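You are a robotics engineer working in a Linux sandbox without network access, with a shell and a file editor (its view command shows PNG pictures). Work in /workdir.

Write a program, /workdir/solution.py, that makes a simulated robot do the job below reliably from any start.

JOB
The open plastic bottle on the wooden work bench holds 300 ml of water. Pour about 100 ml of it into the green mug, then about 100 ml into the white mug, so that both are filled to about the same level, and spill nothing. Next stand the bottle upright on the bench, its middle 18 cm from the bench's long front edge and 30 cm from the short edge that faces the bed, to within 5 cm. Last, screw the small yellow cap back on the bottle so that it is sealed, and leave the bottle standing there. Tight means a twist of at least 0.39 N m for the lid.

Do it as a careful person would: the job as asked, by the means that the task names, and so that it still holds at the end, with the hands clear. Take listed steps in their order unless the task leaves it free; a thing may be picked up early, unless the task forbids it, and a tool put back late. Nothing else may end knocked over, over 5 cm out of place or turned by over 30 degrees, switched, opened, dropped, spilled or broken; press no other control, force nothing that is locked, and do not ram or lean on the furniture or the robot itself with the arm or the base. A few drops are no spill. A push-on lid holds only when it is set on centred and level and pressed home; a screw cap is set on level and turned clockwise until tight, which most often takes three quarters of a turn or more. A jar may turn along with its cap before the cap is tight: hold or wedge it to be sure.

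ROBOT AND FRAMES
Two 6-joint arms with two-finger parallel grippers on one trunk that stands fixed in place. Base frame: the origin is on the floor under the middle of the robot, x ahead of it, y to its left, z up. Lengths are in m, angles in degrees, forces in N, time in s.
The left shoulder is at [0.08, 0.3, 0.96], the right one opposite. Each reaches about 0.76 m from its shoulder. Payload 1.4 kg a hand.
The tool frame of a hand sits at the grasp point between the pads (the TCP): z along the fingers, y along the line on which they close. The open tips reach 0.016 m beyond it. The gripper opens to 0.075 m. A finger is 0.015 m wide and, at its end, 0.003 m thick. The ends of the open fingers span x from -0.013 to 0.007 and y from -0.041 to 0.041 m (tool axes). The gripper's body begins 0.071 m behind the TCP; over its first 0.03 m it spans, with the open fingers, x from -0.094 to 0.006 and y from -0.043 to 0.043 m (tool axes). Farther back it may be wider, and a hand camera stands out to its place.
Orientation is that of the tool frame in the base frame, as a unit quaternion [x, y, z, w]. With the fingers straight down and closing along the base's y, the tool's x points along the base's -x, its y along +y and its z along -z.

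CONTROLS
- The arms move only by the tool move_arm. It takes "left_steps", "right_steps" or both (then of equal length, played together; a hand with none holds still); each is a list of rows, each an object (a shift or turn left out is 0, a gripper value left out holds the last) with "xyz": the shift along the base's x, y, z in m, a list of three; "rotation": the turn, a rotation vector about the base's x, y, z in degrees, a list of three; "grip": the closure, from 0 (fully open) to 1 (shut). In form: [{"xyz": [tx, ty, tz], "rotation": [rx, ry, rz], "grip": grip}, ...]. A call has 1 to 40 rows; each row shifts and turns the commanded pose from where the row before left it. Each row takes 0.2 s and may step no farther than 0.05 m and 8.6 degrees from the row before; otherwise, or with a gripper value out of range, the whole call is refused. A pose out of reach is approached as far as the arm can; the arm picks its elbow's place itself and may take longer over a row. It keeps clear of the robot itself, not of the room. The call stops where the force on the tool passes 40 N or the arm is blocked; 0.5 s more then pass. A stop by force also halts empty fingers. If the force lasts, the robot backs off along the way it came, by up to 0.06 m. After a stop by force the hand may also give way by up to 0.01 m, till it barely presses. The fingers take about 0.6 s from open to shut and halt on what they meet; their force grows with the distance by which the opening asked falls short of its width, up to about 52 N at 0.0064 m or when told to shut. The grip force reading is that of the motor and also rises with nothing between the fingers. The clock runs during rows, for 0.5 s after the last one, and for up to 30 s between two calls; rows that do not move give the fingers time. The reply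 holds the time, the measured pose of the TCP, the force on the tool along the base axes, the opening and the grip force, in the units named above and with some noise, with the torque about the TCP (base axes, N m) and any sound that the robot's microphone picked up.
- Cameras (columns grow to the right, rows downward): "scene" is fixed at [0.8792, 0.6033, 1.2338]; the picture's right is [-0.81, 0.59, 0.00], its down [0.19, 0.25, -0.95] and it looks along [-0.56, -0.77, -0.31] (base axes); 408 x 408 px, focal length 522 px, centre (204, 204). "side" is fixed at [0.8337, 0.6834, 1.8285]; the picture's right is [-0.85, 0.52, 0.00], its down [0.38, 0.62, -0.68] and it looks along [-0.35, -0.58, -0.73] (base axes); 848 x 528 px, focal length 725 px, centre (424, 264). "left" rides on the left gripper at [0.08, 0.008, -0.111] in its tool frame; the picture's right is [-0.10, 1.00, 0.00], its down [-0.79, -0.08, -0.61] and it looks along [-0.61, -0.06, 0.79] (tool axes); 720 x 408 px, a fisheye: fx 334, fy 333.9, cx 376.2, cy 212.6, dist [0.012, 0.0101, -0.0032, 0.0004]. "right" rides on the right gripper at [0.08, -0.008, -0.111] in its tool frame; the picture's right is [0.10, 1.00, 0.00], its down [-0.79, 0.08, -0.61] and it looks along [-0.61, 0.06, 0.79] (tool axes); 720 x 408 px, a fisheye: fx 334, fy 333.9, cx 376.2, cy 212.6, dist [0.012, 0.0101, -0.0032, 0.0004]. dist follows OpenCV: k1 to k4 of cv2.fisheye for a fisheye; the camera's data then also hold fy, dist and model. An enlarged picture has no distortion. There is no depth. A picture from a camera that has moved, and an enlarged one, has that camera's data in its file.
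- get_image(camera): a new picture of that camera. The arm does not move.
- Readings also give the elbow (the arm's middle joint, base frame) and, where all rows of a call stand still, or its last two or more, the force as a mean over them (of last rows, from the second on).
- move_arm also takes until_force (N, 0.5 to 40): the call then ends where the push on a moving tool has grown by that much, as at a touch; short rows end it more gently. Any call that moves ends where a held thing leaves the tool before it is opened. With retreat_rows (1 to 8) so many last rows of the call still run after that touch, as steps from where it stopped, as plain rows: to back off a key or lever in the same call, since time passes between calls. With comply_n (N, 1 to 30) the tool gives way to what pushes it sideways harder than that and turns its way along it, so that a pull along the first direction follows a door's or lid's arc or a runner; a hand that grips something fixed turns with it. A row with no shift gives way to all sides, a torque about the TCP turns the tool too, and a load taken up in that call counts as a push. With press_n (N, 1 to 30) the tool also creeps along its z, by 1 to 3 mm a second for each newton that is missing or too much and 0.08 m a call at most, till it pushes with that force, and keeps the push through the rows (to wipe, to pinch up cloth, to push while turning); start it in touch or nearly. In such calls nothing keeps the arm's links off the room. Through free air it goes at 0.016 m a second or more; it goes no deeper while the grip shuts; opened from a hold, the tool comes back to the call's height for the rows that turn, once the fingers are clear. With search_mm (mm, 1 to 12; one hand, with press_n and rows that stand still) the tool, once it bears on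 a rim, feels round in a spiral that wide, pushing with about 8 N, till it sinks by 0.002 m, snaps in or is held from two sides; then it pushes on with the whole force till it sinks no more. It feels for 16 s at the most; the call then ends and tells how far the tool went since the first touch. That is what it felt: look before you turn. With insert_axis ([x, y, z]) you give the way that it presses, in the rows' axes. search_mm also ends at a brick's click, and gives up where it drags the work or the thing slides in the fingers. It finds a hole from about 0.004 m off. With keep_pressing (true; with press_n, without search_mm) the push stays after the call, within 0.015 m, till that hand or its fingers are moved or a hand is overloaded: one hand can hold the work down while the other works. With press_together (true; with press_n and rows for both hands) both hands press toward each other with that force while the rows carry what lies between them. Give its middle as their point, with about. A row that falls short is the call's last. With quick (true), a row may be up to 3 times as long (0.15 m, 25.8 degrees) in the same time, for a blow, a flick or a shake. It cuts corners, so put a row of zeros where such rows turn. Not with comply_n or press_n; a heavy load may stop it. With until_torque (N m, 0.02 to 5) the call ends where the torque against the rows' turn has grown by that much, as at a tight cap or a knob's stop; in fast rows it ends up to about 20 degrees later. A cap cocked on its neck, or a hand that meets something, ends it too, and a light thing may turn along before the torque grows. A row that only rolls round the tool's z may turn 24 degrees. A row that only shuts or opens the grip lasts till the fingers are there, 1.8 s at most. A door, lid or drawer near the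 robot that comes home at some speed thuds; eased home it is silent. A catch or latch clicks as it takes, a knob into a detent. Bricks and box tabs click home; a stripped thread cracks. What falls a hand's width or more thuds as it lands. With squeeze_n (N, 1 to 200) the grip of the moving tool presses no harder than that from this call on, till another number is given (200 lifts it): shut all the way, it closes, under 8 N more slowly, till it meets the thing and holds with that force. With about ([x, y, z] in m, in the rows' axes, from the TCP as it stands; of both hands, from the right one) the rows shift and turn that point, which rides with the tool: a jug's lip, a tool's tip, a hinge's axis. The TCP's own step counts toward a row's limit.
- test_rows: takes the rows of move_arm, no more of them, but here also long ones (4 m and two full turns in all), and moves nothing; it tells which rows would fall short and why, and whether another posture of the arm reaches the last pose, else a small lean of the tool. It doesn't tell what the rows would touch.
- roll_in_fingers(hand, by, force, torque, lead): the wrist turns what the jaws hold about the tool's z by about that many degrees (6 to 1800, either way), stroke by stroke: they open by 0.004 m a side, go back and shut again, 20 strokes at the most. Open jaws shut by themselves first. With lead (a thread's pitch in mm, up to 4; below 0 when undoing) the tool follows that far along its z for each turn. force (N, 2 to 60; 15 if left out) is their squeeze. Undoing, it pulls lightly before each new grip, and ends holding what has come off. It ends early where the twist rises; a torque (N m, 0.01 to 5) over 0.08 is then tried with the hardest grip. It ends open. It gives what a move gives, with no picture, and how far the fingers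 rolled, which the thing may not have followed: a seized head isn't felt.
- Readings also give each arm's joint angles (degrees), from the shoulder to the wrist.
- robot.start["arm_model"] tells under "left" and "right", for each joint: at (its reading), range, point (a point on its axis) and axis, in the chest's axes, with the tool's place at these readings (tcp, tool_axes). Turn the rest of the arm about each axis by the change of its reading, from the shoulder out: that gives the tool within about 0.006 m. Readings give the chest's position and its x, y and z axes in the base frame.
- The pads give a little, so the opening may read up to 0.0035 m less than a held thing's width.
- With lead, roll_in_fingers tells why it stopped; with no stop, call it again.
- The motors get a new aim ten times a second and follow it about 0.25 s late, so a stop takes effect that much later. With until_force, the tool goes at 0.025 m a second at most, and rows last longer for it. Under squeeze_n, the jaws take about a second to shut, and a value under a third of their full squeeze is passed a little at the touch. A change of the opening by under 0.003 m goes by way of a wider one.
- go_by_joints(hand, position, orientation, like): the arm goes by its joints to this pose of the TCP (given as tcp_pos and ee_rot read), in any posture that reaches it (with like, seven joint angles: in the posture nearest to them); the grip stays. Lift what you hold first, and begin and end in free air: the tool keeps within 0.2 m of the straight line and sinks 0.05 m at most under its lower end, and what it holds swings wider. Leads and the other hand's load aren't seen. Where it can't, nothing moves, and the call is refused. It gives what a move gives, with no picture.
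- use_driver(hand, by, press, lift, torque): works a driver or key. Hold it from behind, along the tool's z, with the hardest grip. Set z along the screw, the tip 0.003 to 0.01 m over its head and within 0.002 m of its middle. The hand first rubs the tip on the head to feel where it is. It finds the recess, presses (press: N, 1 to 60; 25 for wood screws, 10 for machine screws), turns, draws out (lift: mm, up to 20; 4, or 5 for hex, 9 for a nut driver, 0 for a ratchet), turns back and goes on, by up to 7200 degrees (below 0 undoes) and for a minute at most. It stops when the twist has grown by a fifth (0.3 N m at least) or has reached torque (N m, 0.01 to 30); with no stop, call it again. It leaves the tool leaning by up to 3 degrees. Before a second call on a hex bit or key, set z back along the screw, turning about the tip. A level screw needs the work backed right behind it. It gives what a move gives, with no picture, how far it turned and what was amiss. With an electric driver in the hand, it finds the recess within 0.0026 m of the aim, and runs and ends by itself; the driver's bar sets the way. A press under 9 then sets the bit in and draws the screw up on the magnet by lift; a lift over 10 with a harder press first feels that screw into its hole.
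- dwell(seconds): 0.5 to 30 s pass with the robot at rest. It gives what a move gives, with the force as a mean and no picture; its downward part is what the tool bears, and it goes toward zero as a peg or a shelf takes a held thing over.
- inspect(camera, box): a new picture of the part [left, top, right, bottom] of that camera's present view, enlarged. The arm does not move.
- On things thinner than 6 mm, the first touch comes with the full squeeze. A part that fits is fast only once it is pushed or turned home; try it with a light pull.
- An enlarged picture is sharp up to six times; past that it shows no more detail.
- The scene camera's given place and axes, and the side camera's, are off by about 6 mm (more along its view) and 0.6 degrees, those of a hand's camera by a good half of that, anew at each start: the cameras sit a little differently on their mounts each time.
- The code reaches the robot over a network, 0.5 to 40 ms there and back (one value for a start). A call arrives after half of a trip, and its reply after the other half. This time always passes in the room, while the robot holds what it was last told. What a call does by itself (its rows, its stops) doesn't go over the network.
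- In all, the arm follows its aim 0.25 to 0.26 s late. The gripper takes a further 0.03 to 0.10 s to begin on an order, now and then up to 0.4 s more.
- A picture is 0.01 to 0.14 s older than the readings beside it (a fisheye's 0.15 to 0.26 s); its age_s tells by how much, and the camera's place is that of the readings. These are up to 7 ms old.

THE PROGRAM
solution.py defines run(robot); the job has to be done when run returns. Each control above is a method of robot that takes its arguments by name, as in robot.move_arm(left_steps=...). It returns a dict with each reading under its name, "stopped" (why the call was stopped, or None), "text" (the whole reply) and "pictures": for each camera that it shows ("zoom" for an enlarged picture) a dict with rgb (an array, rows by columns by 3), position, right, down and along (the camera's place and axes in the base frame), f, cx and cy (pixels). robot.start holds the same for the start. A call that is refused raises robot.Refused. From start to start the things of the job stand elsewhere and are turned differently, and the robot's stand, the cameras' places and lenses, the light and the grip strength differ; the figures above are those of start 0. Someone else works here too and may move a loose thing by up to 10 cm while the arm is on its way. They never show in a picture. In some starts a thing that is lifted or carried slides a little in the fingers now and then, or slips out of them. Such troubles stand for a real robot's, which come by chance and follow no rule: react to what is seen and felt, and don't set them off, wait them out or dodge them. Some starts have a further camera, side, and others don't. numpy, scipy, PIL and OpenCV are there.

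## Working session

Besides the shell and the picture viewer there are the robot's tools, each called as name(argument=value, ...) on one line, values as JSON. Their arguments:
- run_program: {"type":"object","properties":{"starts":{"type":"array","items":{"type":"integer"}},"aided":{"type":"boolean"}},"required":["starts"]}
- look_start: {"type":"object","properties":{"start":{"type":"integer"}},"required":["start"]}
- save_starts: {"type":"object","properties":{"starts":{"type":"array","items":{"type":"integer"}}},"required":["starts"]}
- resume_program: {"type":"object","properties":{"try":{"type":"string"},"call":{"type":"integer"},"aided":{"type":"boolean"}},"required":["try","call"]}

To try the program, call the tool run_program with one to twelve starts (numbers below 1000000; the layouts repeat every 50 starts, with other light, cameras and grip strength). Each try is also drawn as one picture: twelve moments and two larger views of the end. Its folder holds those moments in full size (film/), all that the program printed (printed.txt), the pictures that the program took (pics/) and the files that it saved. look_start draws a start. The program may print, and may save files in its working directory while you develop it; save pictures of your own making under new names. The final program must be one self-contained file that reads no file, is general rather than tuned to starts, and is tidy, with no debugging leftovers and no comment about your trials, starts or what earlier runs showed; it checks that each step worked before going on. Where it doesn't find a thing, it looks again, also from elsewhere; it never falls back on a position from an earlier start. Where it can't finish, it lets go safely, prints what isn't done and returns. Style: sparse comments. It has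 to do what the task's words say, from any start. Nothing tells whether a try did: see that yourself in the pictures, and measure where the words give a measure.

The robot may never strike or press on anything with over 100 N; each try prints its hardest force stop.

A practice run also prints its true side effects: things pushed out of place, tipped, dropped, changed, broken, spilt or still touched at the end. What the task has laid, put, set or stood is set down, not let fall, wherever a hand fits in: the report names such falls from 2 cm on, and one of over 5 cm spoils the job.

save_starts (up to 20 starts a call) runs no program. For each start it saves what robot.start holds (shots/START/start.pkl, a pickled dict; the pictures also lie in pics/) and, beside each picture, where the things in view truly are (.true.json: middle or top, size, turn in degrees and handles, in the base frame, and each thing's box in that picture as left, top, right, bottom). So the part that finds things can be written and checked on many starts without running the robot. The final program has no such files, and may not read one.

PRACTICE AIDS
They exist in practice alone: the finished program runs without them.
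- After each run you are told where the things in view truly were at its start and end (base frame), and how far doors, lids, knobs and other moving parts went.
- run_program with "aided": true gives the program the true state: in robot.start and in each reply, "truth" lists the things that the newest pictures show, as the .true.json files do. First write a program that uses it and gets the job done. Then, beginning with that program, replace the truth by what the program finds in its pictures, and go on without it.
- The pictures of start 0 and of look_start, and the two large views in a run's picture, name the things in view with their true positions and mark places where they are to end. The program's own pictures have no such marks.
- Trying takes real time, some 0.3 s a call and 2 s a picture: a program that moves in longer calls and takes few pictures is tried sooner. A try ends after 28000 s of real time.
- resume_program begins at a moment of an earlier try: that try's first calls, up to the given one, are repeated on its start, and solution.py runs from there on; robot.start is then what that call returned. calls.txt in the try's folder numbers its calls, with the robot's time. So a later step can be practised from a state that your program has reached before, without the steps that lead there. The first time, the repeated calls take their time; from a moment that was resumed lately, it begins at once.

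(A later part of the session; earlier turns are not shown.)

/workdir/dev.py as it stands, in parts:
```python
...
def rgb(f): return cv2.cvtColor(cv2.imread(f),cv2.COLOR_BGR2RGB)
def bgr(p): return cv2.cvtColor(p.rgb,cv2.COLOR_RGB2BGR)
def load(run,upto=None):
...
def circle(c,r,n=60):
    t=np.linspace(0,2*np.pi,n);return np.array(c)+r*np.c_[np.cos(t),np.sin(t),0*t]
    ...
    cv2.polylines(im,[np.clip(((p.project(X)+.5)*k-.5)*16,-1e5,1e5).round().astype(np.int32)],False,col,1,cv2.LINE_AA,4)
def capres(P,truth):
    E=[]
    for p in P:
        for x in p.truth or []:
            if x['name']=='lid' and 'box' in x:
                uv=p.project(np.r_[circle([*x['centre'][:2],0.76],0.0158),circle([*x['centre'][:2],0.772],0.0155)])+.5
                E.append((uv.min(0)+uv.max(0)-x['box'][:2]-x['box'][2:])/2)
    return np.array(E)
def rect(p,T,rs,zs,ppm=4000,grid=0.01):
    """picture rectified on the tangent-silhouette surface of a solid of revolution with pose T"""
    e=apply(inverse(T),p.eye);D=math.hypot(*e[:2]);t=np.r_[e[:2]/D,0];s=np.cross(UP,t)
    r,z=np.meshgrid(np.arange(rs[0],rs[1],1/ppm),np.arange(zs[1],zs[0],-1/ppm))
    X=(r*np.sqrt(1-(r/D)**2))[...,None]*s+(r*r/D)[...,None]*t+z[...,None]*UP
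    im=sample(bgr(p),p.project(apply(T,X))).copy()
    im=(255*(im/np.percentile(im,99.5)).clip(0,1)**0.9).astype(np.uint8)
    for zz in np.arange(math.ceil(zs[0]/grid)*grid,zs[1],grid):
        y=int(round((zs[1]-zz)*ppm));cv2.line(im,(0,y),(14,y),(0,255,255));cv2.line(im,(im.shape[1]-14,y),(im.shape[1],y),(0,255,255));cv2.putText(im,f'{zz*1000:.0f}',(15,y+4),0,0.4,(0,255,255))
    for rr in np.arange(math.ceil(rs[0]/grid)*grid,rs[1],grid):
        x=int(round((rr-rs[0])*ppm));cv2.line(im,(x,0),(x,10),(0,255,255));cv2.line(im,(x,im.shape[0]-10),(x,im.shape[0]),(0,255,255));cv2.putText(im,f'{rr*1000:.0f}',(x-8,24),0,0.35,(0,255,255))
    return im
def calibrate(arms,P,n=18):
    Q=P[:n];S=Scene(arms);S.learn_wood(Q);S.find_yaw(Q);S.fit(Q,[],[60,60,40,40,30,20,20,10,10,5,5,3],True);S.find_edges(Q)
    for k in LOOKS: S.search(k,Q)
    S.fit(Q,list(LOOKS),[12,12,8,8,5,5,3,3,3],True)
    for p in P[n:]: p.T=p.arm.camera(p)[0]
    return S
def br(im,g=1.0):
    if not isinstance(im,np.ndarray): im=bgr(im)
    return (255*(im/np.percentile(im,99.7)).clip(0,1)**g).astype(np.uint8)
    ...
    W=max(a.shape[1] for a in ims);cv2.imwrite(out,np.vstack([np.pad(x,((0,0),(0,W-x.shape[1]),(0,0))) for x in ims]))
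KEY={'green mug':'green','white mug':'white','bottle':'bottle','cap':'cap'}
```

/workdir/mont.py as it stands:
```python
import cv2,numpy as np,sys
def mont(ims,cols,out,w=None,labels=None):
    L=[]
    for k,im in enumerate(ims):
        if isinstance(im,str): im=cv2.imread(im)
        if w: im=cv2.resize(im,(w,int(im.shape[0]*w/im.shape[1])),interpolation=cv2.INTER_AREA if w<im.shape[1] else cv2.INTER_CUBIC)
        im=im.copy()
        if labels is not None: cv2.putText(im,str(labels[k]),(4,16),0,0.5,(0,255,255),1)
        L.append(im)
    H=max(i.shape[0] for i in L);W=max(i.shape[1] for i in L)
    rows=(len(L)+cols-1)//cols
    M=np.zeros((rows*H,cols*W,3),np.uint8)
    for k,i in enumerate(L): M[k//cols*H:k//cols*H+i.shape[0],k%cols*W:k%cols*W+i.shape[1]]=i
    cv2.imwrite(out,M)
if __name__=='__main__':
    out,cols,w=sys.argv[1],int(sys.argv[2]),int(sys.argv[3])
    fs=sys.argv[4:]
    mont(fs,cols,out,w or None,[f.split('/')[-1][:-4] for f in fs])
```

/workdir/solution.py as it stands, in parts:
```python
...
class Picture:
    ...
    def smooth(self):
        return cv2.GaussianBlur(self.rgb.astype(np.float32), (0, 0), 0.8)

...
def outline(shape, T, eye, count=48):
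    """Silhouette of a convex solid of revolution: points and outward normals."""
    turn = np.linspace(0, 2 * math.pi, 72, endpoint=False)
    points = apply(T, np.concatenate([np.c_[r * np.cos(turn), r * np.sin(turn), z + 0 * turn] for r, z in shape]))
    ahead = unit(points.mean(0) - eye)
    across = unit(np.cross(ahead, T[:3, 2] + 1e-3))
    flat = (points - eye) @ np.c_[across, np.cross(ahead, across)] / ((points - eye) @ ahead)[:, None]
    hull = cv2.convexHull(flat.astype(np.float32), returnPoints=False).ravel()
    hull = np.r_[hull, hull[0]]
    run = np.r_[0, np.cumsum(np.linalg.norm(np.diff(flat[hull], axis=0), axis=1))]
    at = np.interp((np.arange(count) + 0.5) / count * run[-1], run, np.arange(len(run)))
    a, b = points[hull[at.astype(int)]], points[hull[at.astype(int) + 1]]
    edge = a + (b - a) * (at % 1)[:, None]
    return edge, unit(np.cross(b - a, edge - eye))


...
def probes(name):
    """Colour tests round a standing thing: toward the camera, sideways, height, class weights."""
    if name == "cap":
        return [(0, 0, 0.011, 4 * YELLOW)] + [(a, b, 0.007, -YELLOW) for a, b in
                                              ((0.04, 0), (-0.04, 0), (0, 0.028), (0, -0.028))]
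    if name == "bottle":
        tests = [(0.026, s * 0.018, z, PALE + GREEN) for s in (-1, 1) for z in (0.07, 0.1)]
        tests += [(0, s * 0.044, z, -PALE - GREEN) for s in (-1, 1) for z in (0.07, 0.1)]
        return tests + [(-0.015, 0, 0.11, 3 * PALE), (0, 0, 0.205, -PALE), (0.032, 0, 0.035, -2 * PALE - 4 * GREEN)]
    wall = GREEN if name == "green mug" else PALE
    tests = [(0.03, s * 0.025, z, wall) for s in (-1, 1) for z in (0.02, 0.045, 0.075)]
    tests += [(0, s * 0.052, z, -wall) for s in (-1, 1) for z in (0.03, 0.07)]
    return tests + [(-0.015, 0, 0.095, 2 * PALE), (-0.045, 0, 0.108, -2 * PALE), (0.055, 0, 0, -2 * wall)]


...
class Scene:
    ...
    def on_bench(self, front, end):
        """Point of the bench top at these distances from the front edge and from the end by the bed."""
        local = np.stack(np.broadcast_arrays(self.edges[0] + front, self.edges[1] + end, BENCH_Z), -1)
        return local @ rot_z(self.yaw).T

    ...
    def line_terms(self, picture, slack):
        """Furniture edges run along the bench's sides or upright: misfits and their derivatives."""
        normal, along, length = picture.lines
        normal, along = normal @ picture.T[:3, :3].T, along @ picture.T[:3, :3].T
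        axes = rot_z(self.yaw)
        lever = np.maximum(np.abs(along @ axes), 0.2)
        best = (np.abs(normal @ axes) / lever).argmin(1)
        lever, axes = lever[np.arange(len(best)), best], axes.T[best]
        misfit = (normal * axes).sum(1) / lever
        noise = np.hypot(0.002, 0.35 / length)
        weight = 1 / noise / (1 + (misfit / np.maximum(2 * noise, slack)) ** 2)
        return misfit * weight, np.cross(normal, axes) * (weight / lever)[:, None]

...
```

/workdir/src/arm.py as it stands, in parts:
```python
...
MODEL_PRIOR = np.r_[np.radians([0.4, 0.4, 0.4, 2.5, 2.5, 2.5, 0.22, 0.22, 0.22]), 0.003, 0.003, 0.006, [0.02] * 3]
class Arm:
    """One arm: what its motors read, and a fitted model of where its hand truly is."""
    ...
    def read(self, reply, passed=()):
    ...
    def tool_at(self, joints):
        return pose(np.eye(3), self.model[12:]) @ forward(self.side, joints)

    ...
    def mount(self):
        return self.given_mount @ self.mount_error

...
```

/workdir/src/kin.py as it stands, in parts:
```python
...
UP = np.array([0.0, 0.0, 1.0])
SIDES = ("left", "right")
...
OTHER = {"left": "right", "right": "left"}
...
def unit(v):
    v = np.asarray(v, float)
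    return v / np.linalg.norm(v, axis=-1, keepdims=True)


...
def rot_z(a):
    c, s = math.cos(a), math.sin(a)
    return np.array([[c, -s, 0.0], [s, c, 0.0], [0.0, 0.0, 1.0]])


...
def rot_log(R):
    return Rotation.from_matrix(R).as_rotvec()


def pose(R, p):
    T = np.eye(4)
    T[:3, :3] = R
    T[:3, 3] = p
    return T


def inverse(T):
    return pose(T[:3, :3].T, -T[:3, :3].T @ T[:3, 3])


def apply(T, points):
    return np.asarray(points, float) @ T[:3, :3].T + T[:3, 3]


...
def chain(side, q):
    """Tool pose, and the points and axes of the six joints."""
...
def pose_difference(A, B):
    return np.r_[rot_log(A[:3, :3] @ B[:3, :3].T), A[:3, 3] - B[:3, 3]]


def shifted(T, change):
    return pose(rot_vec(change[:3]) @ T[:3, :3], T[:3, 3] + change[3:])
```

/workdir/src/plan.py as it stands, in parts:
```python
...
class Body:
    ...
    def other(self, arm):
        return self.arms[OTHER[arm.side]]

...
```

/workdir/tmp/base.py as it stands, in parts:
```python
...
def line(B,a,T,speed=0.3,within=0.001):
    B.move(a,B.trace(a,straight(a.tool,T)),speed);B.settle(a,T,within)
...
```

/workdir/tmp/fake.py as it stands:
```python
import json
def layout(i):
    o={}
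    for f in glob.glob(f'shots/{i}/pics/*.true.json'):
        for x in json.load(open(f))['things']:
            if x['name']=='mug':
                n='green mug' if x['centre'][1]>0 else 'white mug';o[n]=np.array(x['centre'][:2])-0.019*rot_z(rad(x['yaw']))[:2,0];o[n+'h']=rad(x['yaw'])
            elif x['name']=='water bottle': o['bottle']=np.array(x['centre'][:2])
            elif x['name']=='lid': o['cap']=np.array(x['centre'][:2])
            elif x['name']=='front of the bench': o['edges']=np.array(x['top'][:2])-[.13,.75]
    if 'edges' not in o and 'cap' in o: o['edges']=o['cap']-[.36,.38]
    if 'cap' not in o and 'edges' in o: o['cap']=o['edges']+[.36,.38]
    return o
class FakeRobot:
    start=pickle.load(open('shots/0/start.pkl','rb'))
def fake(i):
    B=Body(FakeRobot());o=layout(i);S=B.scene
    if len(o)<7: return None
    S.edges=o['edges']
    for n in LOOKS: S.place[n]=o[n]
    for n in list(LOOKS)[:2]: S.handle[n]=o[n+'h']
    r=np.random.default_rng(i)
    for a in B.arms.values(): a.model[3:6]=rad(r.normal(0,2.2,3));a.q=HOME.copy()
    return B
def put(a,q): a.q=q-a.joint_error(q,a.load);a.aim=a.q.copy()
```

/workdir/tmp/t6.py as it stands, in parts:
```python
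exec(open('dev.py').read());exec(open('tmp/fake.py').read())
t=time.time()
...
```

```bash
cd /workdir && cp -r src tmp/src_v1 && cat > src/pic.py <<'EOF'


def camera_pose(data):
    R = Rotation.from_matrix(np.c_[data["right"], data["down"], data["along"]]).as_matrix()
    return pose(R, data["position"])


def box_corners(xs, ys, zs):
    return np.array([[x, y, z] for x in xs for y in ys for z in zs], float)


def hand_solids(opening):
    """Convex pieces of a gripper, as corner points in its tool frame."""
    half = opening / 2
    fingers = [np.r_[box_corners((-0.004, 0.007), (s * half, s * (half + 0.003)), (0.016,)),
                     box_corners((-0.08, 0.008), (s * (half + 0.002), s * (half + 0.025)), (-0.052, -0.068))]
               for s in (1, -1)]
    return fingers + [box_corners((-0.094, 0.006), (-0.045, 0.045), (-0.062, -0.09))]


def sample(image, uv):
    shape = uv.shape[:-1]
    flat = np.ascontiguousarray(uv, np.float32).reshape(-1, 2)
    count = len(flat)
    flat = np.pad(flat, ((0, 1024 - count % 1024), (0, 0))).reshape(-1, 1024, 2)
    out = cv2.remap(image, flat, None, cv2.INTER_LINEAR, borderMode=cv2.BORDER_CONSTANT)
    return out.reshape((-1,) + image.shape[2:])[:count].reshape(shape + image.shape[2:])


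def ramp(x, low, high):
    return np.clip((x - low) / (high - low), 0, 1)


def colour_classes(tint):
    """How far a tint counts as wood, green, pale and yellow."""
    red, blue, light = np.moveaxis(tint, -1, 0)
    green = ramp(-red - 0.45 * blue, 0.15, 0.3) * ramp(-red, 0.17, 0.3)
    pale = ramp(blue, 0.25, 0.45) * ramp(-red, -0.02, 0.08) * (1 - green)
    yellow = ramp(-blue, 0.2, 0.45) * ramp(red, -0.3, -0.2) * ramp(light, -0.8, -0.5)
    wood = ramp(-blue, -0.5, -0.3) * ramp(-np.abs(red), -0.25, -0.15) * ramp(light, -0.9, -0.6)
    return np.stack([wood, green, pale, yellow], -1)


class Picture:
    """A hand camera's picture, with the pose that the camera truly had."""

    def __init__(self, data, arm, other):
        self.rgb = np.asarray(data["rgb"], np.float32)
        self.dist = data.get("dist")
        scale = 0.5 if self.dist is None else 1.0
        self.rgb = cv2.resize(self.rgb, None, fx=scale, fy=scale, interpolation=cv2.INTER_AREA)
        self.smooth = cv2.GaussianBlur(self.rgb, (0, 0), 0.8)
        self.focal = np.array([data["f"], data.get("fy", data["f"])]) * scale
        self.centre = np.array([data["cx"], data["cy"]]) * scale - 0.5
        self.given = camera_pose(data)
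        self.arm, self.other = arm, other
        self.q, self.play, self.load, self.opening = arm.q.copy(), arm.play.copy(), arm.load, arm.opening
        self.other_q, self.other_opening = other.q.copy(), other.opening
        self.T = arm.camera(self)[0]

    @property
    def eye(self):
        return self.T[:3, 3]

    @property
    def tool(self):
        return self.T @ inverse(self.arm.mount)

    def stretch(self, angle):
        return 1 + np.polyval(list(self.dist[::-1]) + [0], angle * angle)

    def project(self, points):
        d = (np.asarray(points) - self.eye) @ self.T[:3, :3]
        if self.dist is None:
            return d[..., :2] / np.maximum(d[..., 2:], 1e-4) * self.focal + self.centre
        r = np.hypot(d[..., 0], d[..., 1]) + 1e-12
        angle = np.minimum(np.arctan2(r, d[..., 2]), 2.0)
        return d[..., :2] * (angle * self.stretch(angle) / r)[..., None] * self.focal + self.centre

    def bearings(self, uv):
        xy = (np.asarray(uv, float) - self.centre) / self.focal
        r = np.linalg.norm(xy, axis=-1, keepdims=True) + 1e-12
        angle = np.arctan(r)
        if self.dist is not None:
            for _ in range(8):
                angle = r / self.stretch(angle)
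        return np.concatenate([xy / r * np.sin(angle), np.cos(angle)], -1)

    def pixel_size(self, points):
        return np.linalg.norm(points - self.eye, axis=-1) / self.focal[0]

    def paint(self, mask, corners):
        """Blank out a convex solid."""
        t = np.linspace(0, 1, 5)[:, None, None, None]
        points = (corners[:, None] * t + corners[None] * (1 - t)).reshape(-1, 3)
        points = points[unit(points - self.eye) @ self.T[:3, 2] > 0.05]
        if len(points) > 2:
            uv = np.clip(self.project(points), -30000, 30000).round().astype(np.int32)
            cv2.fillConvexPoly(mask, cv2.convexHull(uv), 0)

    @cached_property
    def clear(self):
        """1 where the picture shows the room rather than the robot."""
        rows, cols = self.rgb.shape[:2]
        mask = np.ones((rows, cols), np.uint8)
        if self.dist is not None:
            v, u = np.ogrid[:rows, :cols]
            mask[np.hypot(u - self.centre[0], v - self.centre[1]) > 1.1 * self.focal[0]] = 0
        for solid in hand_solids(self.opening):
            self.paint(mask, apply(self.tool, solid))
        joints = self.other_q + self.other.model[:6]
        tool, points = self.other.tool_at(joints), chain(self.other.side, joints)[1]
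        wrist = box_corners((-0.085, -0.015), (-0.03, 0.03), (-0.09, -0.2))
        camera = box_corners((-0.02, 0.102), (-0.012, 0.012), (-0.108, -0.134))
        for solid in hand_solids(self.other_opening) + [wrist, camera]:
            self.paint(mask, apply(tool, solid))
        ball = box_corners(*[(-0.033, 0.033)] * 3)
        for a, b in zip(points[1:4], points[2:5]):
            self.paint(mask, np.r_[a + ball, b + ball])
        size = 5 if self.dist is None else 21
        mask = cv2.erode(mask, cv2.getStructuringElement(cv2.MORPH_ELLIPSE, (size, size)))
        mask[:2] = mask[-2:] = mask[:, :2] = mask[:, -2:] = 0
        return mask

    def shows(self, uv):
        return sample(self.clear, uv) > 0

    def tint(self, rgb):
        """Log colour relative to the bench top: redness, blueness and brightness."""
        haze = 0.12 * self.arm.wood[1]
        return np.log((rgb + haze) / (self.arm.wood + haze)) @ np.float32([[1, 0, 0], [-1, -1, 1], [0, 1, 0]])

    def colours_at(self, points):
        """Colour classes at points in space, and whether the picture shows them."""
        uv = self.project(points)
        return colour_classes(self.tint(sample(self.smooth, uv))), self.shows(uv)

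    @cached_property
    def lines(self):
        """Straight edges: the normal of each one's plane of sight, its direction and its length."""
        grey = self.smooth @ np.float32([0.5, 0.4, 0.1])
        grey = (255 * np.clip(grey / np.percentile(grey, 99), 0, 1) ** 0.7).astype(np.uint8)
        ends = cv2.createLineSegmentDetector(cv2.LSD_REFINE_STD, 0.8, 0.6, 1.2).detect(grey)[0]
        ends = np.zeros((0, 2, 2)) if ends is None else ends.reshape(-1, 2, 2)
        length = np.linalg.norm(ends[:, 0] - ends[:, 1], axis=1)
        keep = (length > 16) & self.shows(ends.mean(1))
        a, b = self.bearings(ends[keep, 0]), self.bearings(ends[keep, 1])
        return unit(np.cross(a, b)), unit(b - a), length[keep]

    def match(self, points, normals, contrast, slack):
        """Seek the picture's edge near each outline point.

        Returns its offset along the normal, a robust weight, whether the point is in view, and whether it fits.
        """
        pixel = self.pixel_size(points)
        reach = max(3, math.ceil(slack / pixel.mean()))
        steps = np.arange(-reach - 3, reach + 3.1, 0.5)
        uv = self.project(points[:, None] + normals[:, None] * (pixel[:, None] * steps)[..., None])
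        rgb, shown = sample(self.smooth, uv), self.shows(uv)
        inner, outer = (rgb[:, :-12] + rgb[:, 3:-9]) / 2, (rgb[:, 9:-3] + rgb[:, 12:]) / 2
        shown = shown[:, :-12] & shown[:, 12:]
        drop = contrast(self.tint(inner), self.tint(outer)) * shown
        best = (np.sqrt(drop.clip(0)) * (1 - 0.3 * (steps[6:-6] / reach) ** 2)).argmax(1)
        change = (outer - inner)[np.arange(len(best)), best]
        slope = (np.gradient(rgb, axis=1) * change[:, None]).sum(2).clip(0) ** 2
        offset = steps[best + 6]
        for _ in range(3):
            window = slope * np.exp(-((steps - offset[:, None]) / 2.0) ** 2) + 1e-9
            offset = window @ steps / window.sum(1)
        seen = shown[:, 2 * reach]
        found = seen & (drop.max(1) > 1) & (np.abs(offset) < reach)
        weight = found / (1 + (offset / (0.3 * reach)) ** 2) / (0.8 * pixel)
        return offset * pixel, weight, seen, found & (np.abs(offset) < 1.5)
EOF
cat > src/find.py <<'EOF'


BENCH_Z = 0.76
MUGS = ("green mug", "white mug")
THINGS = (*MUGS, "bottle", "cap")
WOOD, GREEN, PALE, YELLOW = np.eye(4)
MUG_RADIUS, MUG_HEIGHT = 0.039, 0.095
BOTTLE_RADIUS, BOTTLE_HEIGHT = 0.032, 0.213
CAP_RADIUS, CAP_HEIGHT = 0.016, 0.013
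FINGERTIPS = np.array([[0.007, 0.039, 0.0155], [0.007, -0.039, 0.0155]])
# How far a thing's pose may differ from what is expected: turn and shift.
STANDING = np.array([0.003, 0.003, 0.001, 0.03, 0.03, 0.001])
IN_HAND = np.array([0.15, 0.15, 0.15, 0.02, 0.02, 0.02])


def greener(inner, outer):
    return (outer - inner)[..., 0] / 0.12


def paler(inner, outer):
    return (inner - outer) @ [-2.5, 5.0, 0.0]


def yellower(inner, outer):
    return (outer - inner)[..., 1] / 0.2


def woodier(inner, outer):
    return (colour_classes(inner) - colour_classes(outer)) @ WOOD / 0.45


# Profiles as (radius, height) corners, and how each stands out from what lies behind it.
LOOKS = {"green mug": ([(0.0365, 0.0), (0.038, 0.002), (0.0392, 0.0938), (0.038, 0.095)], greener),
         "white mug": ([(0.0365, 0.0), (0.038, 0.002), (0.0392, 0.0938), (0.038, 0.095)], paler),
         "bottle": ([(0.032, 0.062), (0.032, 0.111)], paler),
         "ring": ([(0.0156, 0.1965), (0.0156, 0.2005)], yellower),
         "cap": ([(0.0158, 0.0), (0.0156, 0.011), (0.014, 0.013)], yellower)}


def circle_points(radius, height, turn):
    return np.stack(np.broadcast_arrays(radius * np.cos(turn), radius * np.sin(turn), height), -1)


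def outline(profile, T, eye, count=48):
    """Silhouette of a convex solid of revolution: points and outward normals."""
    turn = np.linspace(0, 2 * math.pi, 72, endpoint=False)
    points = apply(T, np.concatenate([circle_points(r, z, turn) for r, z in profile]))
    ahead = unit(points.mean(0) - eye)
    across = unit(np.cross(ahead, T[:3, 2] + 1e-3))
    flat = (points - eye) @ np.c_[across, np.cross(ahead, across)] / ((points - eye) @ ahead)[:, None]
    hull = cv2.convexHull(flat.astype(np.float32), returnPoints=False).ravel()
    hull = np.r_[hull, hull[0]]
    run = np.r_[0, np.cumsum(np.linalg.norm(np.diff(flat[hull], axis=0), axis=1))]
    at = np.interp((np.arange(count) + 0.5) / count * run[-1], run, np.arange(len(run)))
    a, b = points[hull[at.astype(int)]], points[hull[at.astype(int) + 1]]
    edge = a + (b - a) * (at % 1)[:, None]
    return edge, unit(np.cross(b - a, edge - eye))


def contours(name, T, picture):
    profile, contrast = LOOKS[name]
    pixels = profile[0][0] / picture.pixel_size(apply(T, profile[0][1] * UP))
    return [(*outline(profile, T, picture.eye, int(np.clip(1.5 * pixels, 16, 80))), contrast)]


def fit_pose(name, T, picture, spread, slack):
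    """Pull a thing's outline onto the picture's edges.

    Returns its pose, the share of the outline that fits, and the share that is in view.
    """
    expected = T
    for reach in slack * np.array([1, 1, 0.5, 0.5, 0.25, 0.25, 0, 0]):
        H, g = np.diag(spread ** -2), pose_difference(expected, T) * spread ** -2
        results = []
        for points, normals, contrast in contours(name, T, picture):
            offset, weight, seen, fits = picture.match(points, normals, contrast, reach)
            J = np.c_[np.cross(points - T[:3, 3], normals), normals] * (weight / (2 + 600 * reach))[:, None]
            H, g = H + J.T @ J, g + J.T @ (offset * weight / (2 + 600 * reach))
            results.append([fits, seen])
        T = shifted(T, np.linalg.solve(H, g))
    return (T, *np.concatenate(results, axis=1).mean(1))


def standing(xy):
    return pose(np.eye(3), [xy[0], xy[1], BENCH_Z])


def probes(name):
    """Colour tests round a standing thing: toward the camera, sideways, height, class weights."""
    if name == "cap":
        around = ((0.04, 0), (-0.04, 0), (0, 0.028), (0, -0.028))
        return [(0, 0, 0.011, 4 * YELLOW)] + [(near, side, 0.007, -YELLOW) for near, side in around]
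    if name == "bottle":
        tests = [(0.026, s * 0.018, z, PALE + GREEN) for s in (-1, 1) for z in (0.07, 0.1)]
        tests += [(0, s * 0.044, z, -PALE - GREEN) for s in (-1, 1) for z in (0.07, 0.1)]
        return tests + [(-0.015, 0, 0.11, 3 * PALE), (0, 0, 0.205, -PALE), (0.032, 0, 0.035, -2 * PALE - 4 * GREEN)]
    wall = GREEN if name == "green mug" else PALE
    tests = [(0.03, s * 0.025, z, wall) for s in (-1, 1) for z in (0.02, 0.045, 0.075)]
    tests += [(0, s * 0.052, z, -wall) for s in (-1, 1) for z in (0.03, 0.07)]
    return tests + [(-0.015, 0, 0.095, 2 * PALE), (-0.045, 0, 0.108, -2 * PALE), (0.055, 0, 0, -2 * wall)]


def likeness(name, pictures, places):
    tests = probes(name)
    near, side, height = np.array([test[:3] for test in tests]).T
    weights = np.array([test[3] for test in tests])
    total, count = 0.0, 0.0
    for picture in pictures:
        toward = unit(picture.eye[:2] - places)[:, None]
        xy = places[:, None] + near[:, None] * toward + side[:, None] * (toward[..., ::-1] * [-1, 1])
        colours, seen = picture.colours_at(np.dstack([xy, BENCH_Z + height + 0 * xy[..., 0]]))
        usable = seen.all(1)
        total = total + usable * (colours * weights).sum((1, 2)) / weights.max(1).clip(0).sum()
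        count = count + usable
    return total / (count + 0.1 * len(pictures))


def grid(xs, ys, step):
    return np.stack(np.meshgrid(np.arange(*xs, step), np.arange(*ys, step)), -1).reshape(-1, 2)


def fingertip_bearings(pictures):
    """Directions from a hand's camera to its two fingertips, which stay dark while the background changes."""
    lens = pictures[0]
    red = np.percentile([picture.smooth[..., 0] for picture in pictures], 70, axis=0).astype(np.float32)
    window = np.dstack(np.meshgrid(*[np.arange(-26, 26, 0.2)] * 2))
    tips = []
    for uv in lens.project(apply(lens.tool, FINGERTIPS)):
        patch = sample(red, uv + window)
        blobs = ndimage.label(patch < (np.percentile(patch, 2) + np.median(patch)) / 2)[0]
        finger = window[blobs == 1 + np.bincount(blobs[-1], minlength=2)[1:].argmax()]
        top = finger[:, 1].min()
        tips.append(uv + [finger[finger[:, 1] < top + 1.5, 0].mean(), top])
    return lens.bearings(tips)


class Scene:
    """The bench and the things that stand on it, as the hand cameras' pictures show them."""

    def __init__(self, arms):
        self.arms = arms
        self.yaw = 0.0
        self.edges = None
        self.place = {}
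        self.handle = {}

    def on_bench(self, front, end):
        """Point of the bench top at these distances from the front edge and from the end by the bed."""
        local = np.stack(np.broadcast_arrays(self.edges[0] + front, self.edges[1] + end, BENCH_Z), -1)
        return local @ rot_z(self.yaw).T

    def learn_wood(self, pictures):
        spots = box_corners(np.arange(0.4, 0.7, 0.02), np.arange(-0.2, 0.4, 0.02), [BENCH_Z])
        for arm in self.arms.values():
            views = [(picture, picture.project(spots)) for picture in pictures if picture.arm is arm]
            arm.wood = np.median(np.concatenate([sample(p.smooth, uv)[p.shows(uv)] for p, uv in views]), axis=0)

    def find_yaw(self, pictures):
        normals = np.concatenate([p.lines[0] @ p.T[:3, :3].T for p in pictures])
        lengths = np.concatenate([p.lines[2] for p in pictures]) * (np.abs(normals[:, 2]) > 0.15)
        self.yaw = np.angle(lengths ** 2 @ np.exp(4j * np.arctan2(normals[:, 1], normals[:, 0]))) / 4

    def find_edges(self, pictures):
        """Find the bench's front edge and its right end, the one that faces the bed."""
        axes = rot_z(self.yaw)
        edges, scores = [], []
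        for k, across in enumerate((np.arange(0.12, 0.5, 0.004), np.arange(-0.6, -0.1, 0.004))):
            along = np.arange(edges[0] + 0.02, edges[0] + 0.3, 0.01) if k else np.arange(-0.2, 0.5, 0.01)
            points = across[:, None, None] * axes[:, k] + along[:, None] * axes[:, 1 - k] + BENCH_Z * UP
            total, count = 0.0, 0.0
            for picture in pictures:
                colours, seen = picture.colours_at(points)
                seen = seen[4:] & seen[:-4] & (across[2:-2, None] < picture.eye @ axes[:, k])
                total = total + ((colours[4:] - colours[:-4]) @ WOOD * seen).sum(1)
                count = count + seen.sum(1)
            score = ndimage.uniform_filter1d(total / (count + 15), 3)
            edges.append(across[2 + score.argmax()])
            scores.append(score.max())
        self.edges = np.array(edges) if min(scores) > 0.2 else None

    def measure(self, name, xy, pictures, slack=0.012):
        """Where a thing stands near xy and how well its outline fits there, from 0 to 1."""
        fits = [fit_pose(name, standing(xy), picture, STANDING, slack) for picture in pictures]
        places, good, shown = (np.array(part) for part in zip(*[(T[:2, 3], *shares) for T, *shares in fits]))
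        weights = good ** 4 + 1e-9
        return weights @ places / weights.sum(), good.sum() / (shown.sum() + 0.2)

    def search(self, name, pictures, near=None):
        """The place where a thing's colours and outline fit best, and how well, from 0 to 1."""
        places = self.on_bench(*grid((0.01, 0.56), (0.01, 0.9), 0.008).T)[:, :2]
        if near is not None:
            places = places[np.linalg.norm(places - near, axis=1) < 0.16]
        scores = likeness(name, pictures, places)
        best = (None, 0.0)
        for _ in range(4):
            peak = places[scores.argmax()]
            scores[np.linalg.norm(places - peak, axis=1) < 0.04] = -1
            around = peak + grid((-0.012, 0.013), (-0.012, 0.013), 0.002)
            fine = likeness(name, pictures, around)
            if fine.max() > max(0.15, best[1] ** 2):
                xy, share = self.measure(name, around[fine >= fine.max() - 0.03].mean(0), pictures)
                best = max(best, (xy, math.sqrt(fine.max() * share)), key=lambda found: found[1])
        return best

    def find_handle(self, name, pictures):
        turn = np.radians(np.arange(0, 360, 5))
        points = circle_points(np.array([0.06, 0.07, 0.071, 0.06]), [0.079, 0.066, 0.05, 0.03], turn[:, None])
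        total, count = 0.0, 2.0
        for picture in pictures:
            colours, seen = picture.colours_at(apply(standing(self.place[name]), points))
            total = total + (colours @ (GREEN if name == "green mug" else PALE) * seen).sum(1)
            count = count + seen.sum(1)
        self.handle[name] = turn[ndimage.uniform_filter1d(total / count, 3, mode="wrap").argmax()]

    def line_terms(self, picture, slack):
        """Furniture edges run along the bench's sides or upright: misfits and their derivatives."""
        normal, along, length = picture.lines
        normal, along = normal @ picture.T[:3, :3].T, along @ picture.T[:3, :3].T
        axes = rot_z(self.yaw)
        lever = np.maximum(np.abs(along @ axes), 0.2)
        best = (np.abs(normal @ axes) / lever).argmin(1)
        lever, axes = lever[np.arange(len(best)), best], axes.T[best]
        misfit = (normal * axes).sum(1) / lever
        noise = np.hypot(0.002, 0.35 / length)
        weight = 1 / noise / (1 + (misfit / np.maximum(2 * noise, slack)) ** 2)
        return misfit * weight, np.cross(normal, axes) * (weight / lever)[:, None]

    def landmarks(self, picture):
        for name, xy in self.place.items():
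            yield (name, *contours(name, standing(xy), picture)[0])
        for k in range(2 * (self.edges is not None)):
            inward, along = rot_z(self.yaw).T[[k, 1 - k]]
            run = np.arange(0.02, (0.9, 0.42)[k], 0.015)
            points = self.on_bench(run * k, run * (1 - k))
            if picture.eye @ inward > self.edges[k] + 0.01:
                yield k, points, unit(np.cross(points - picture.eye, along)) * (2 * k - 1), woodier

    def calibrate(self, pictures, slacks):
        """Fit the arms' models, the pictures' poses, the bench and the things' places all together."""
        sizes = {**dict.fromkeys(pictures, 6), **dict.fromkeys(self.place, 2), "yaw": 1, 0: 1, 1: 1,
                 **dict.fromkeys(self.arms.values(), len(MODEL_PRIOR))}
        ends = np.cumsum(list(sizes.values()))
        slots = {key: np.arange(end - size, end) for (key, size), end in zip(sizes.items(), ends)}
        tie = 1 / np.repeat([math.radians(0.05), 0.0004], 3)
        tips = {arm: fingertip_bearings([p for p in pictures if p.arm is arm]) for arm in self.arms.values()}

        def add(misfit, slopes):
            index = np.concatenate([slots[key] for key in slopes])
            J = np.column_stack(list(slopes.values()))
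            H[np.ix_(index, index)] += J.T @ J
            g[index] += J.T @ misfit

        for slack in slacks:
            H, g = 100.0 * np.eye(ends[-1]), np.zeros(ends[-1])
            for arm in self.arms.values():
                add(arm.prior @ arm.model, {arm: arm.prior})
                for tip, bearing in zip(apply(inverse(arm.mount), FINGERTIPS), tips[arm]):
                    across = (np.eye(3) - np.outer(bearing, bearing)) / 0.0003
                    add(across @ tip, {arm: np.c_[np.zeros((3, 6)), np.cross(across, tip), -across, np.zeros((3, 3))]})
            for picture in pictures:
                expected, slope = picture.arm.camera(picture)
                add(tie * pose_difference(picture.T, expected), {picture: np.diag(tie), picture.arm: -slope * tie[:, None]})
                misfit, slope = self.line_terms(picture, 2 * slack)
                add(misfit, {picture: np.c_[slope, 0 * slope], "yaw": -slope[:, 2]})
                for key, points, normals, contrast in self.landmarks(picture):
                    offset, weight = picture.match(points, normals, contrast, slack)[:2]
                    push = normals * weight[:, None]
                    slopes = {picture: np.c_[np.cross(points - picture.eye, push), push]}
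                    if key in self.place:
                        slopes[key] = -push[:, :2]
                    else:
                        slopes.update({key: -push @ rot_z(self.yaw)[:, key], "yaw": np.cross(push, points)[:, 2]})
                    add(offset * weight, slopes)
            for key in getattr(self, "frozen", ()):  #DEV
                H[slots[key], slots[key]] += 1e12  #DEV
            step = -np.linalg.solve(H, g)
            self.H, self.slots = H, slots  #DEV
            self.yaw += step[slots["yaw"]][0]
            for picture in pictures:
                picture.T = shifted(picture.T, step[slots[picture]])
            for name in self.place:
                self.place[name] = self.place[name] + step[slots[name]]
            for arm in self.arms.values():
                arm.model += step[slots[arm]]
            if self.edges is not None:
                self.edges += step[np.r_[slots[0], slots[1]]]
EOF
python3 - <<'EOF'
s=open('dev.py').read()
a=s.index("def calibrate(");b=s.index("def br(")
s=s[:a]+'''SL=np.array([12,12,8,8,5,5,2,2,2])/1000
def calibrate(arms,P,n=18):
    Q=P[:n];S=Scene(arms);S.learn_wood(Q);S.find_yaw(Q);S.calibrate(Q,np.geomspace(0.06,0.003,12));S.find_edges(Q);S.score={}
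    for k in THINGS: S.place[k],S.score[k]=S.search(k,Q)
    S.calibrate(Q,SL)
    for p in P[n:]: p.T=p.arm.camera(p)[0]
    return S
'''+s[b:]
s=s.replace("cv2.cvtColor(p.rgb,cv2.COLOR_RGB2BGR)","cv2.cvtColor(p.rgb.round().astype(np.uint8),cv2.COLOR_RGB2BGR)")
a=s.index("def capres");b=s.index("def rect(");s=s[:a]+s[b:]
s+='''def overlay(p,name,T,slack=0,k=2,im=None):
    if im is None: im=cv2.resize(br(p,0.8),None,fx=k,fy=k,interpolation=cv2.INTER_CUBIC)
    for X,N,c in contours(name,T,p):
        o,w,seen,fits=p.match(X,N,c,slack)
        for a,b,ww,se,f in zip(p.project(X),p.project(X+N*o[:,None]),w,seen,fits):
            P2=lambda a:tuple(np.clip(((a+.5)*k-.5)*16,-1e6,1e6).round().astype(int))
            cv2.circle(im,P2(a),20,(0,255,0) if f else (0,0,255) if se else (255,0,0),-1,cv2.LINE_AA,4)
            if ww>0 and not f: cv2.line(im,P2(a),P2(b),(0,255,255),1,cv2.LINE_AA,4)
    return im
'''
open('dev.py','w').write(s)
s=open('tmp/fake.py').read().replace("for n in LOOKS","for n in THINGS");open('tmp/fake.py','w').write(s)
EOF
cat > tmp/t3.py <<'EOF'
exec(open('dev.py').read())
M=[]
for run in sys.argv[1:]:
    arms,P,truth,L=load(run,18);t=time.time();S=calibrate(arms,P)
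    A=np.array([S.place[n] for n in THINGS])@rot_z(S.yaw)[:2,:2];Bt=np.array([truth[KEY[n]]['xy'] for n in THINGS]);E=A-Bt
    print(run[5:],round(time.time()-t,1),(1000*E.mean(0)).round(1),*(1000*(E-E.mean(0))).round(1),(1000*(S.edges-truth['bench']['top'][:2]+[.13,.75]-E.mean(0))).round(1),deg(S.yaw).round(2),np.round(list(S.score.values()),2),[round(1000*a.model[14]) for a in arms.values()])
    M+=[a.model for a in arms.values()]
M=np.array(M);print(deg(M[:,:9].mean(0)),1000*M[:,9:].mean(0),deg(M[:,:9].std(0)),1000*M[:,9:].std(0))
EOF
python3 tmp/t3.py runs/006* runs/007* runs/010* runs/011*
cat > tmp/t9.py <<'EOF'
exec(open('dev.py').read())
R={s:[] for s in SIDES}
for i in os.listdir('shots'):
    st=pickle.load(open(f'shots/{i}/start.pkl','rb'));arms={s:Arm(s,st) for s in SIDES}
    for s in SIDES:
        p=Picture(st['pictures'][s],arms[s],arms[OTHER[s]]);b=fingertip_bearings([p])@arms[s].mount[:3,:3].T;e=arms[s].mount[:3,3]
        R[s].append((e+b*(0.0155-e[2])/b[:,2:])[:,:2].ravel())
for s in SIDES: A=np.array(R[s])*1000;A=A[(abs(A[:,0]-A[:,2])<1.5)&(abs(A[:,1]-A[:,3]-78)<9)];print(s,len(A),A.mean(0),A.std(0),(A[:,0]-A[:,2]).std())
EOF
python3 tmp/t9.py
```

```text
006_start2 2.6 [-0.5 -0.6] [1.2 1.6] [-0.4 -1.6] [ 0.8 -0.5] [-1.6  0.5] [ 0.3 -0.5] 0.04 [0.78 0.77 0.66 0.57] [10, 0]
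006_start21 2.5 [-1.5  0.7] [2.2 0.8] [0.3 1.2] [ 0.7 -0.5] [-3.3 -1.4] [1.7 1.7] -0.1 [0.8  0.83 0.71 0.8 ] [3, -3]
006_start23 2.5 [-1.3  3.1] [0.8 0.3] [0.4 0.6] [ 0.5 -0.3] [-1.7 -0.6] [1.9 0.8] -0.44 [0.76 0.82 0.72 0.67] [-1, -1]
006_start30 2.7 [ 0.4 -1.2] [-0.5  1.2] [ 0.9 -1.2] [ 0.5 -0.1] [-0.9  0.1] [3.  0.9] -0.12 [0.71 0.71 0.66 0.61] [7, 0]
006_start37 2.9 [-1. -2.] [ 0.3 -1.2] [1.  0.7] [0.8 1.1] [-2.1 -0.7] [2.  1.3] 0.19 [0.68 0.74 0.64 0.72] [3, -3]
006_start48 2.9 [-0.1  1.8] [0.9 0.7] [0.6 1.2] [ 0.1 -0.8] [-1.5 -1.1] [1.3 0.8] -0.28 [0.66 0.8  0.53 0.74] [1, -5]
007_start10 3.0 [1.  1.2] [0.5 2.1] [1.8 0.1] [0.9 0.1] [-3.2 -2.3] [ 1.5 -1.4] -0.26 [0.8  0.79 0.61 0.65] [7, 5]
010_start6 2.6 [ 0.7 -1.9] [1.1 0.1] [0.4 1.1] [-0.  -0.3] [-1.4 -0.9] [1.2 1.5] 0.19 [0.74 0.74 0.68 0.7 ] [2, 3]
011_start34 2.7 [ 0.6 -3.7] [-0.5  1. ] [ 0.8 -0.3] [-0.3 -0.7] [-0. -0.] [1.9 1.1] 0.55 [0.79 0.76 0.72 0.68] [4, 0]
[ 0.005  0.127  0.041  0.101 -0.131 -0.044 -0.068  0.02   0.008] [ 0.162 -0.636 -1.93   0.805  0.387  1.764] [0.339 0.322 0.191 2.429 1.769 2.414 0.195 0.254 0.212] [1.922 1.923 4.054 9.906 3.883 3.736]
left 42 [  5.142  39.112   5.123 -39.082] [2.194 2.816 2.331 2.385] 0.4827089298788311
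right 53 [  6.537  38.662   6.578 -39.316] [2.843 2.166 2.748 2.35 ] 0.43247242351671716
```

```bash
cd /workdir && sed -i 's/FINGERTIPS = np.array(\[\[0.007, 0.039, 0.0155\], \[0.007, -0.039, 0.0155\]\])/FINGERTIPS = np.array([[0.006, 0.039, 0.0155], [0.006, -0.039, 0.0155]])/' src/find.py && cat > tmp/t4.py <<'EOF'
exec(open('dev.py').read())
arms,P,truth,L=load('runs/007_start10');S=calibrate(arms,P)
arms2,P2,truth,L=load('runs/009_start10',30);S2=calibrate(arms2,P2)
Z=[(P[25],'white mug'),(P[27],'white mug'),(P[29],'green mug'),([p for p in P2 if p.dist is None and p.arm.side=='left'][0],'green mug'),(P[19],'bottle'),(P[21],'ring')]
ims=[]
for p,n in Z:
    xy=S.place[n if n!='ring' else 'bottle']
    T,g,s=fit_pose(n,standing(xy),p,STANDING*[1,1,1,1,1,10],0.008);print(n,1000*(T[:3,3]-standing(xy)[:3,3]),deg(rot_log(T[:3,:3])),g,s)
    ims.append(overlay(p,n,T,0.001,2))
mont(ims,3,'tmp/m.png',620)
pickle.dump((Z,S),open('/tmp/z.pkl','wb'))
EOF
python3 tmp/t4.py
```

```text
white mug [-1.191  0.326  0.952] [ 0.039  0.003 -0.   ] 0.825 1.0
white mug [-2.9    0.831  1.951] [-0.016 -0.11  -0.   ] 0.825 0.9125
green mug [ 1.447 -0.404  2.74 ] [ 0.009 -0.017  0.   ] 0.8125 1.0
green mug [-3.712  0.724  3.706] [-0.016 -0.01   0.   ] 0.8625 1.0
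bottle [-2.    -0.216  1.815] [-0.015  0.018 -0.   ] 0.8301886792452831 1.0
ring [-0.213  0.323  1.064] [ 0.03   0.011 -0.   ] 0.95 1.0
```

View /workdir/tmp/m.png

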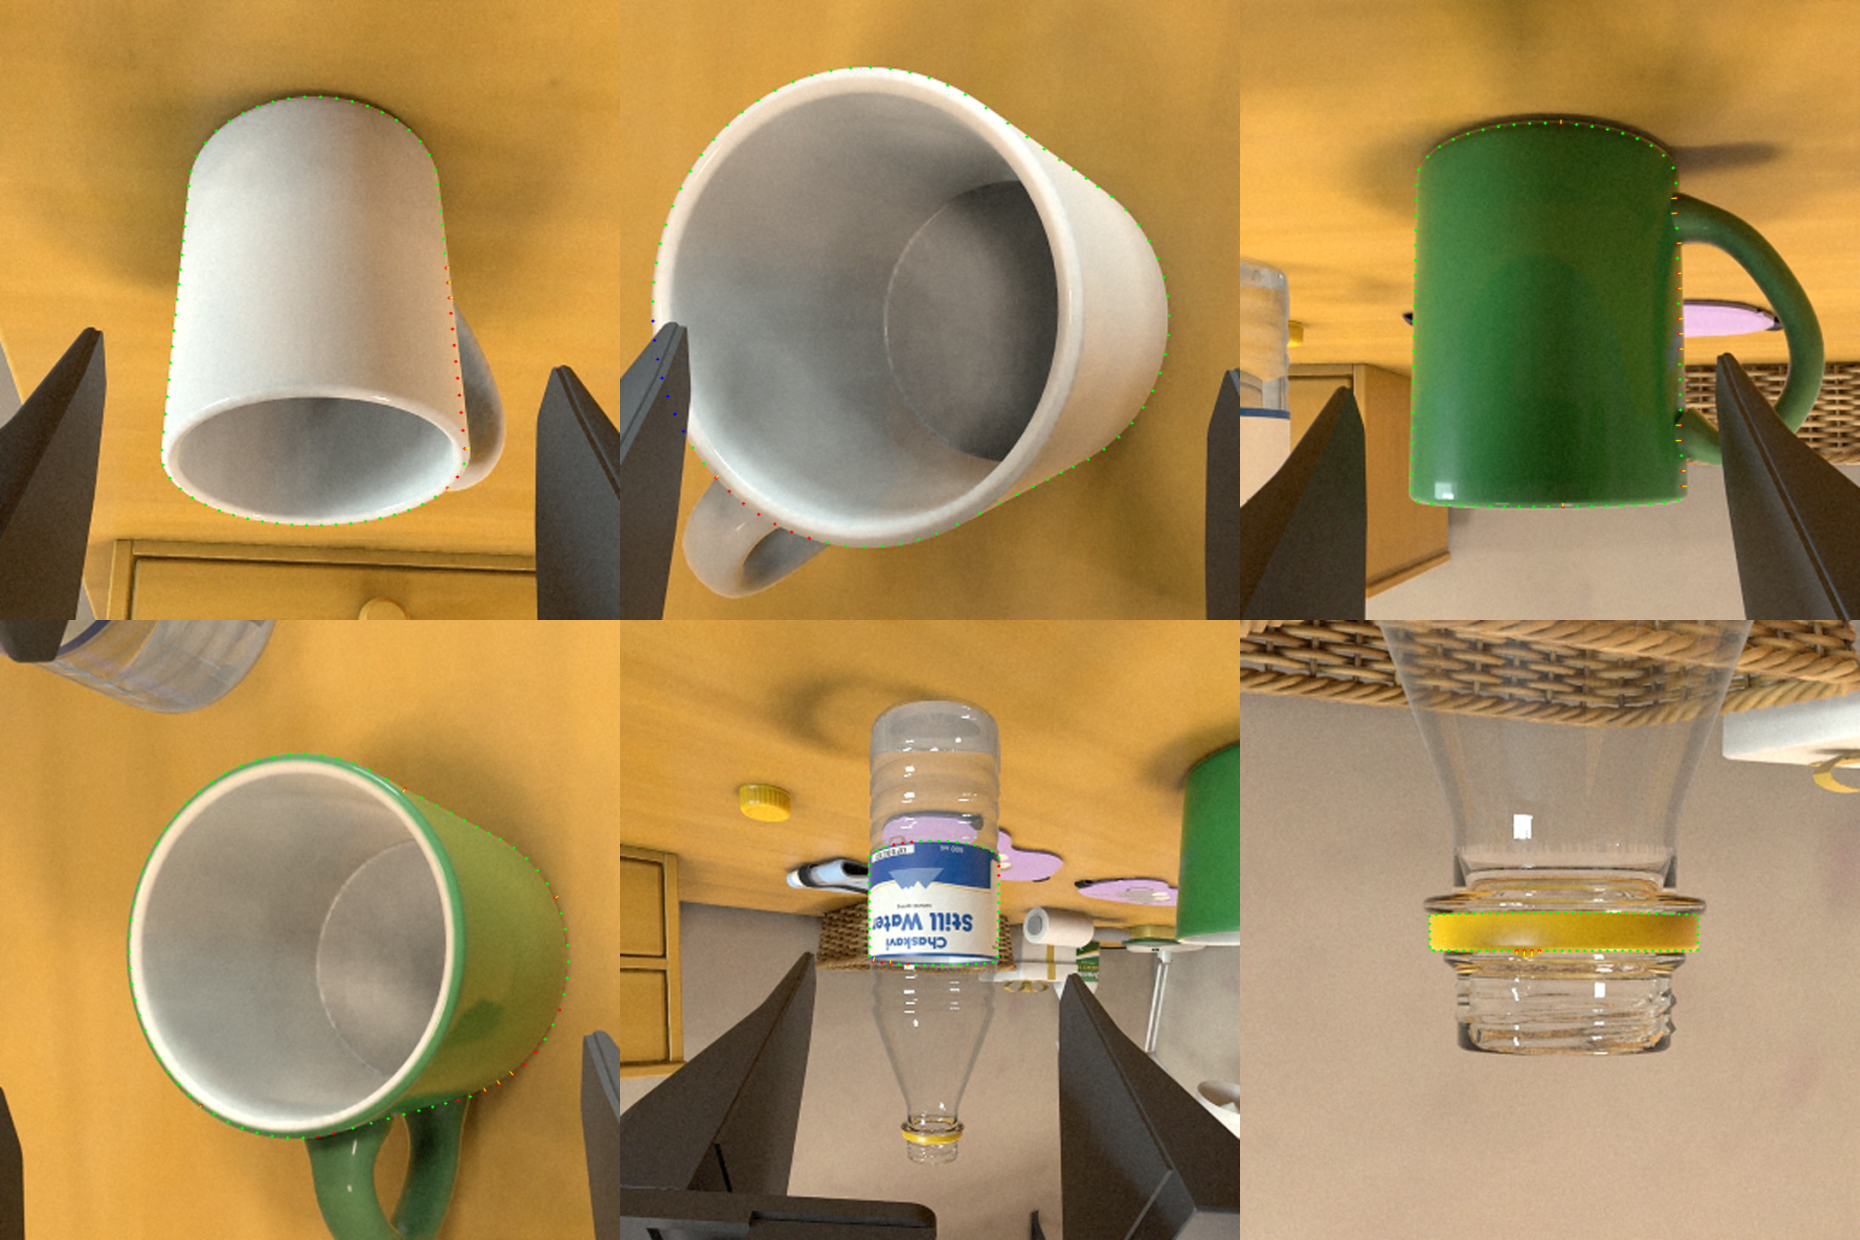

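```bash
cd /workdir && cat > tmp/t5.py <<'EOF'
exec(open('dev.py').read())
Z,S=pickle.load(open('/tmp/z.pkl','rb'))
def prof(x): return [(x[0]-0.001,x[1]),(x[0],x[1]+0.001),(x[2],0.093),(x[2]-0.0006,0.0944),(x[2]-0.002,0.095)]
for n in MUGS:
  for rt in (0.039,0.0393):
    Q=[p for p,m in Z if m==n];x=np.array([0.038,0.001,rt]);Ts=[standing(S.place[n]) for p in Q]
    for it in range(4):
        LOOKS[n]=(prof(x),LOOKS[n][1]);Ts=[fit_pose(n,standing(S.place[n]),p,STANDING*[1,1,1,1,1,30],0.008)[0] for p in Q]
        rows=[];rhs=[]
        for k,(p,T) in enumerate(zip(Q,Ts)):
            X,N=outline(prof(x),T,p.eye,300);o,w,_,_=p.match(X,N,LOOKS[n][1],0);l=apply(inverse(T),X);f=(1-l[:,2]/0.093).clip(0);nr=(N[:,:2]*unit(l[:,:2])).sum(1)
            J=np.zeros((300,8));J[:,0]=f*nr;J[:,1]=f*N[:,2];J[:,2+3*k:5+3*k]=N;rows.append(J*w[:,None]);rhs.append(o*w)
        d=np.linalg.lstsq(np.vstack(rows),np.concatenate(rhs),rcond=None)[0];x[:2]+=d[:2]
    print(n,x*1000,[(1000*(T[:3,3]-standing(S.place[n])[:3,3])).round(1) for T in Ts],np.concatenate(rhs).std())
EOF
python3 tmp/t5.py
```

```text
green mug [37.148  2.556 39.   ] [array([-2.7,  0.5,  2.5]), array([-5. ,  0.8,  5.9])] 0.4202664937873716
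green mug [37.347  2.358 39.3  ] [array([-2.2,  0.6,  2.5]), array([-4.5,  0.8,  4.6])] 0.41114675426278696
white mug [37.416  3.513 39.   ] [array([-5.5,  0.1,  3. ]), array([-3.9,  0.7,  3.7])] 0.2253848558435026
white mug [37.697  2.838 39.3  ] [array([-4.1,  0.2,  2.3]), array([-3.3,  0.7,  2.5])] 0.22529303465869638
```

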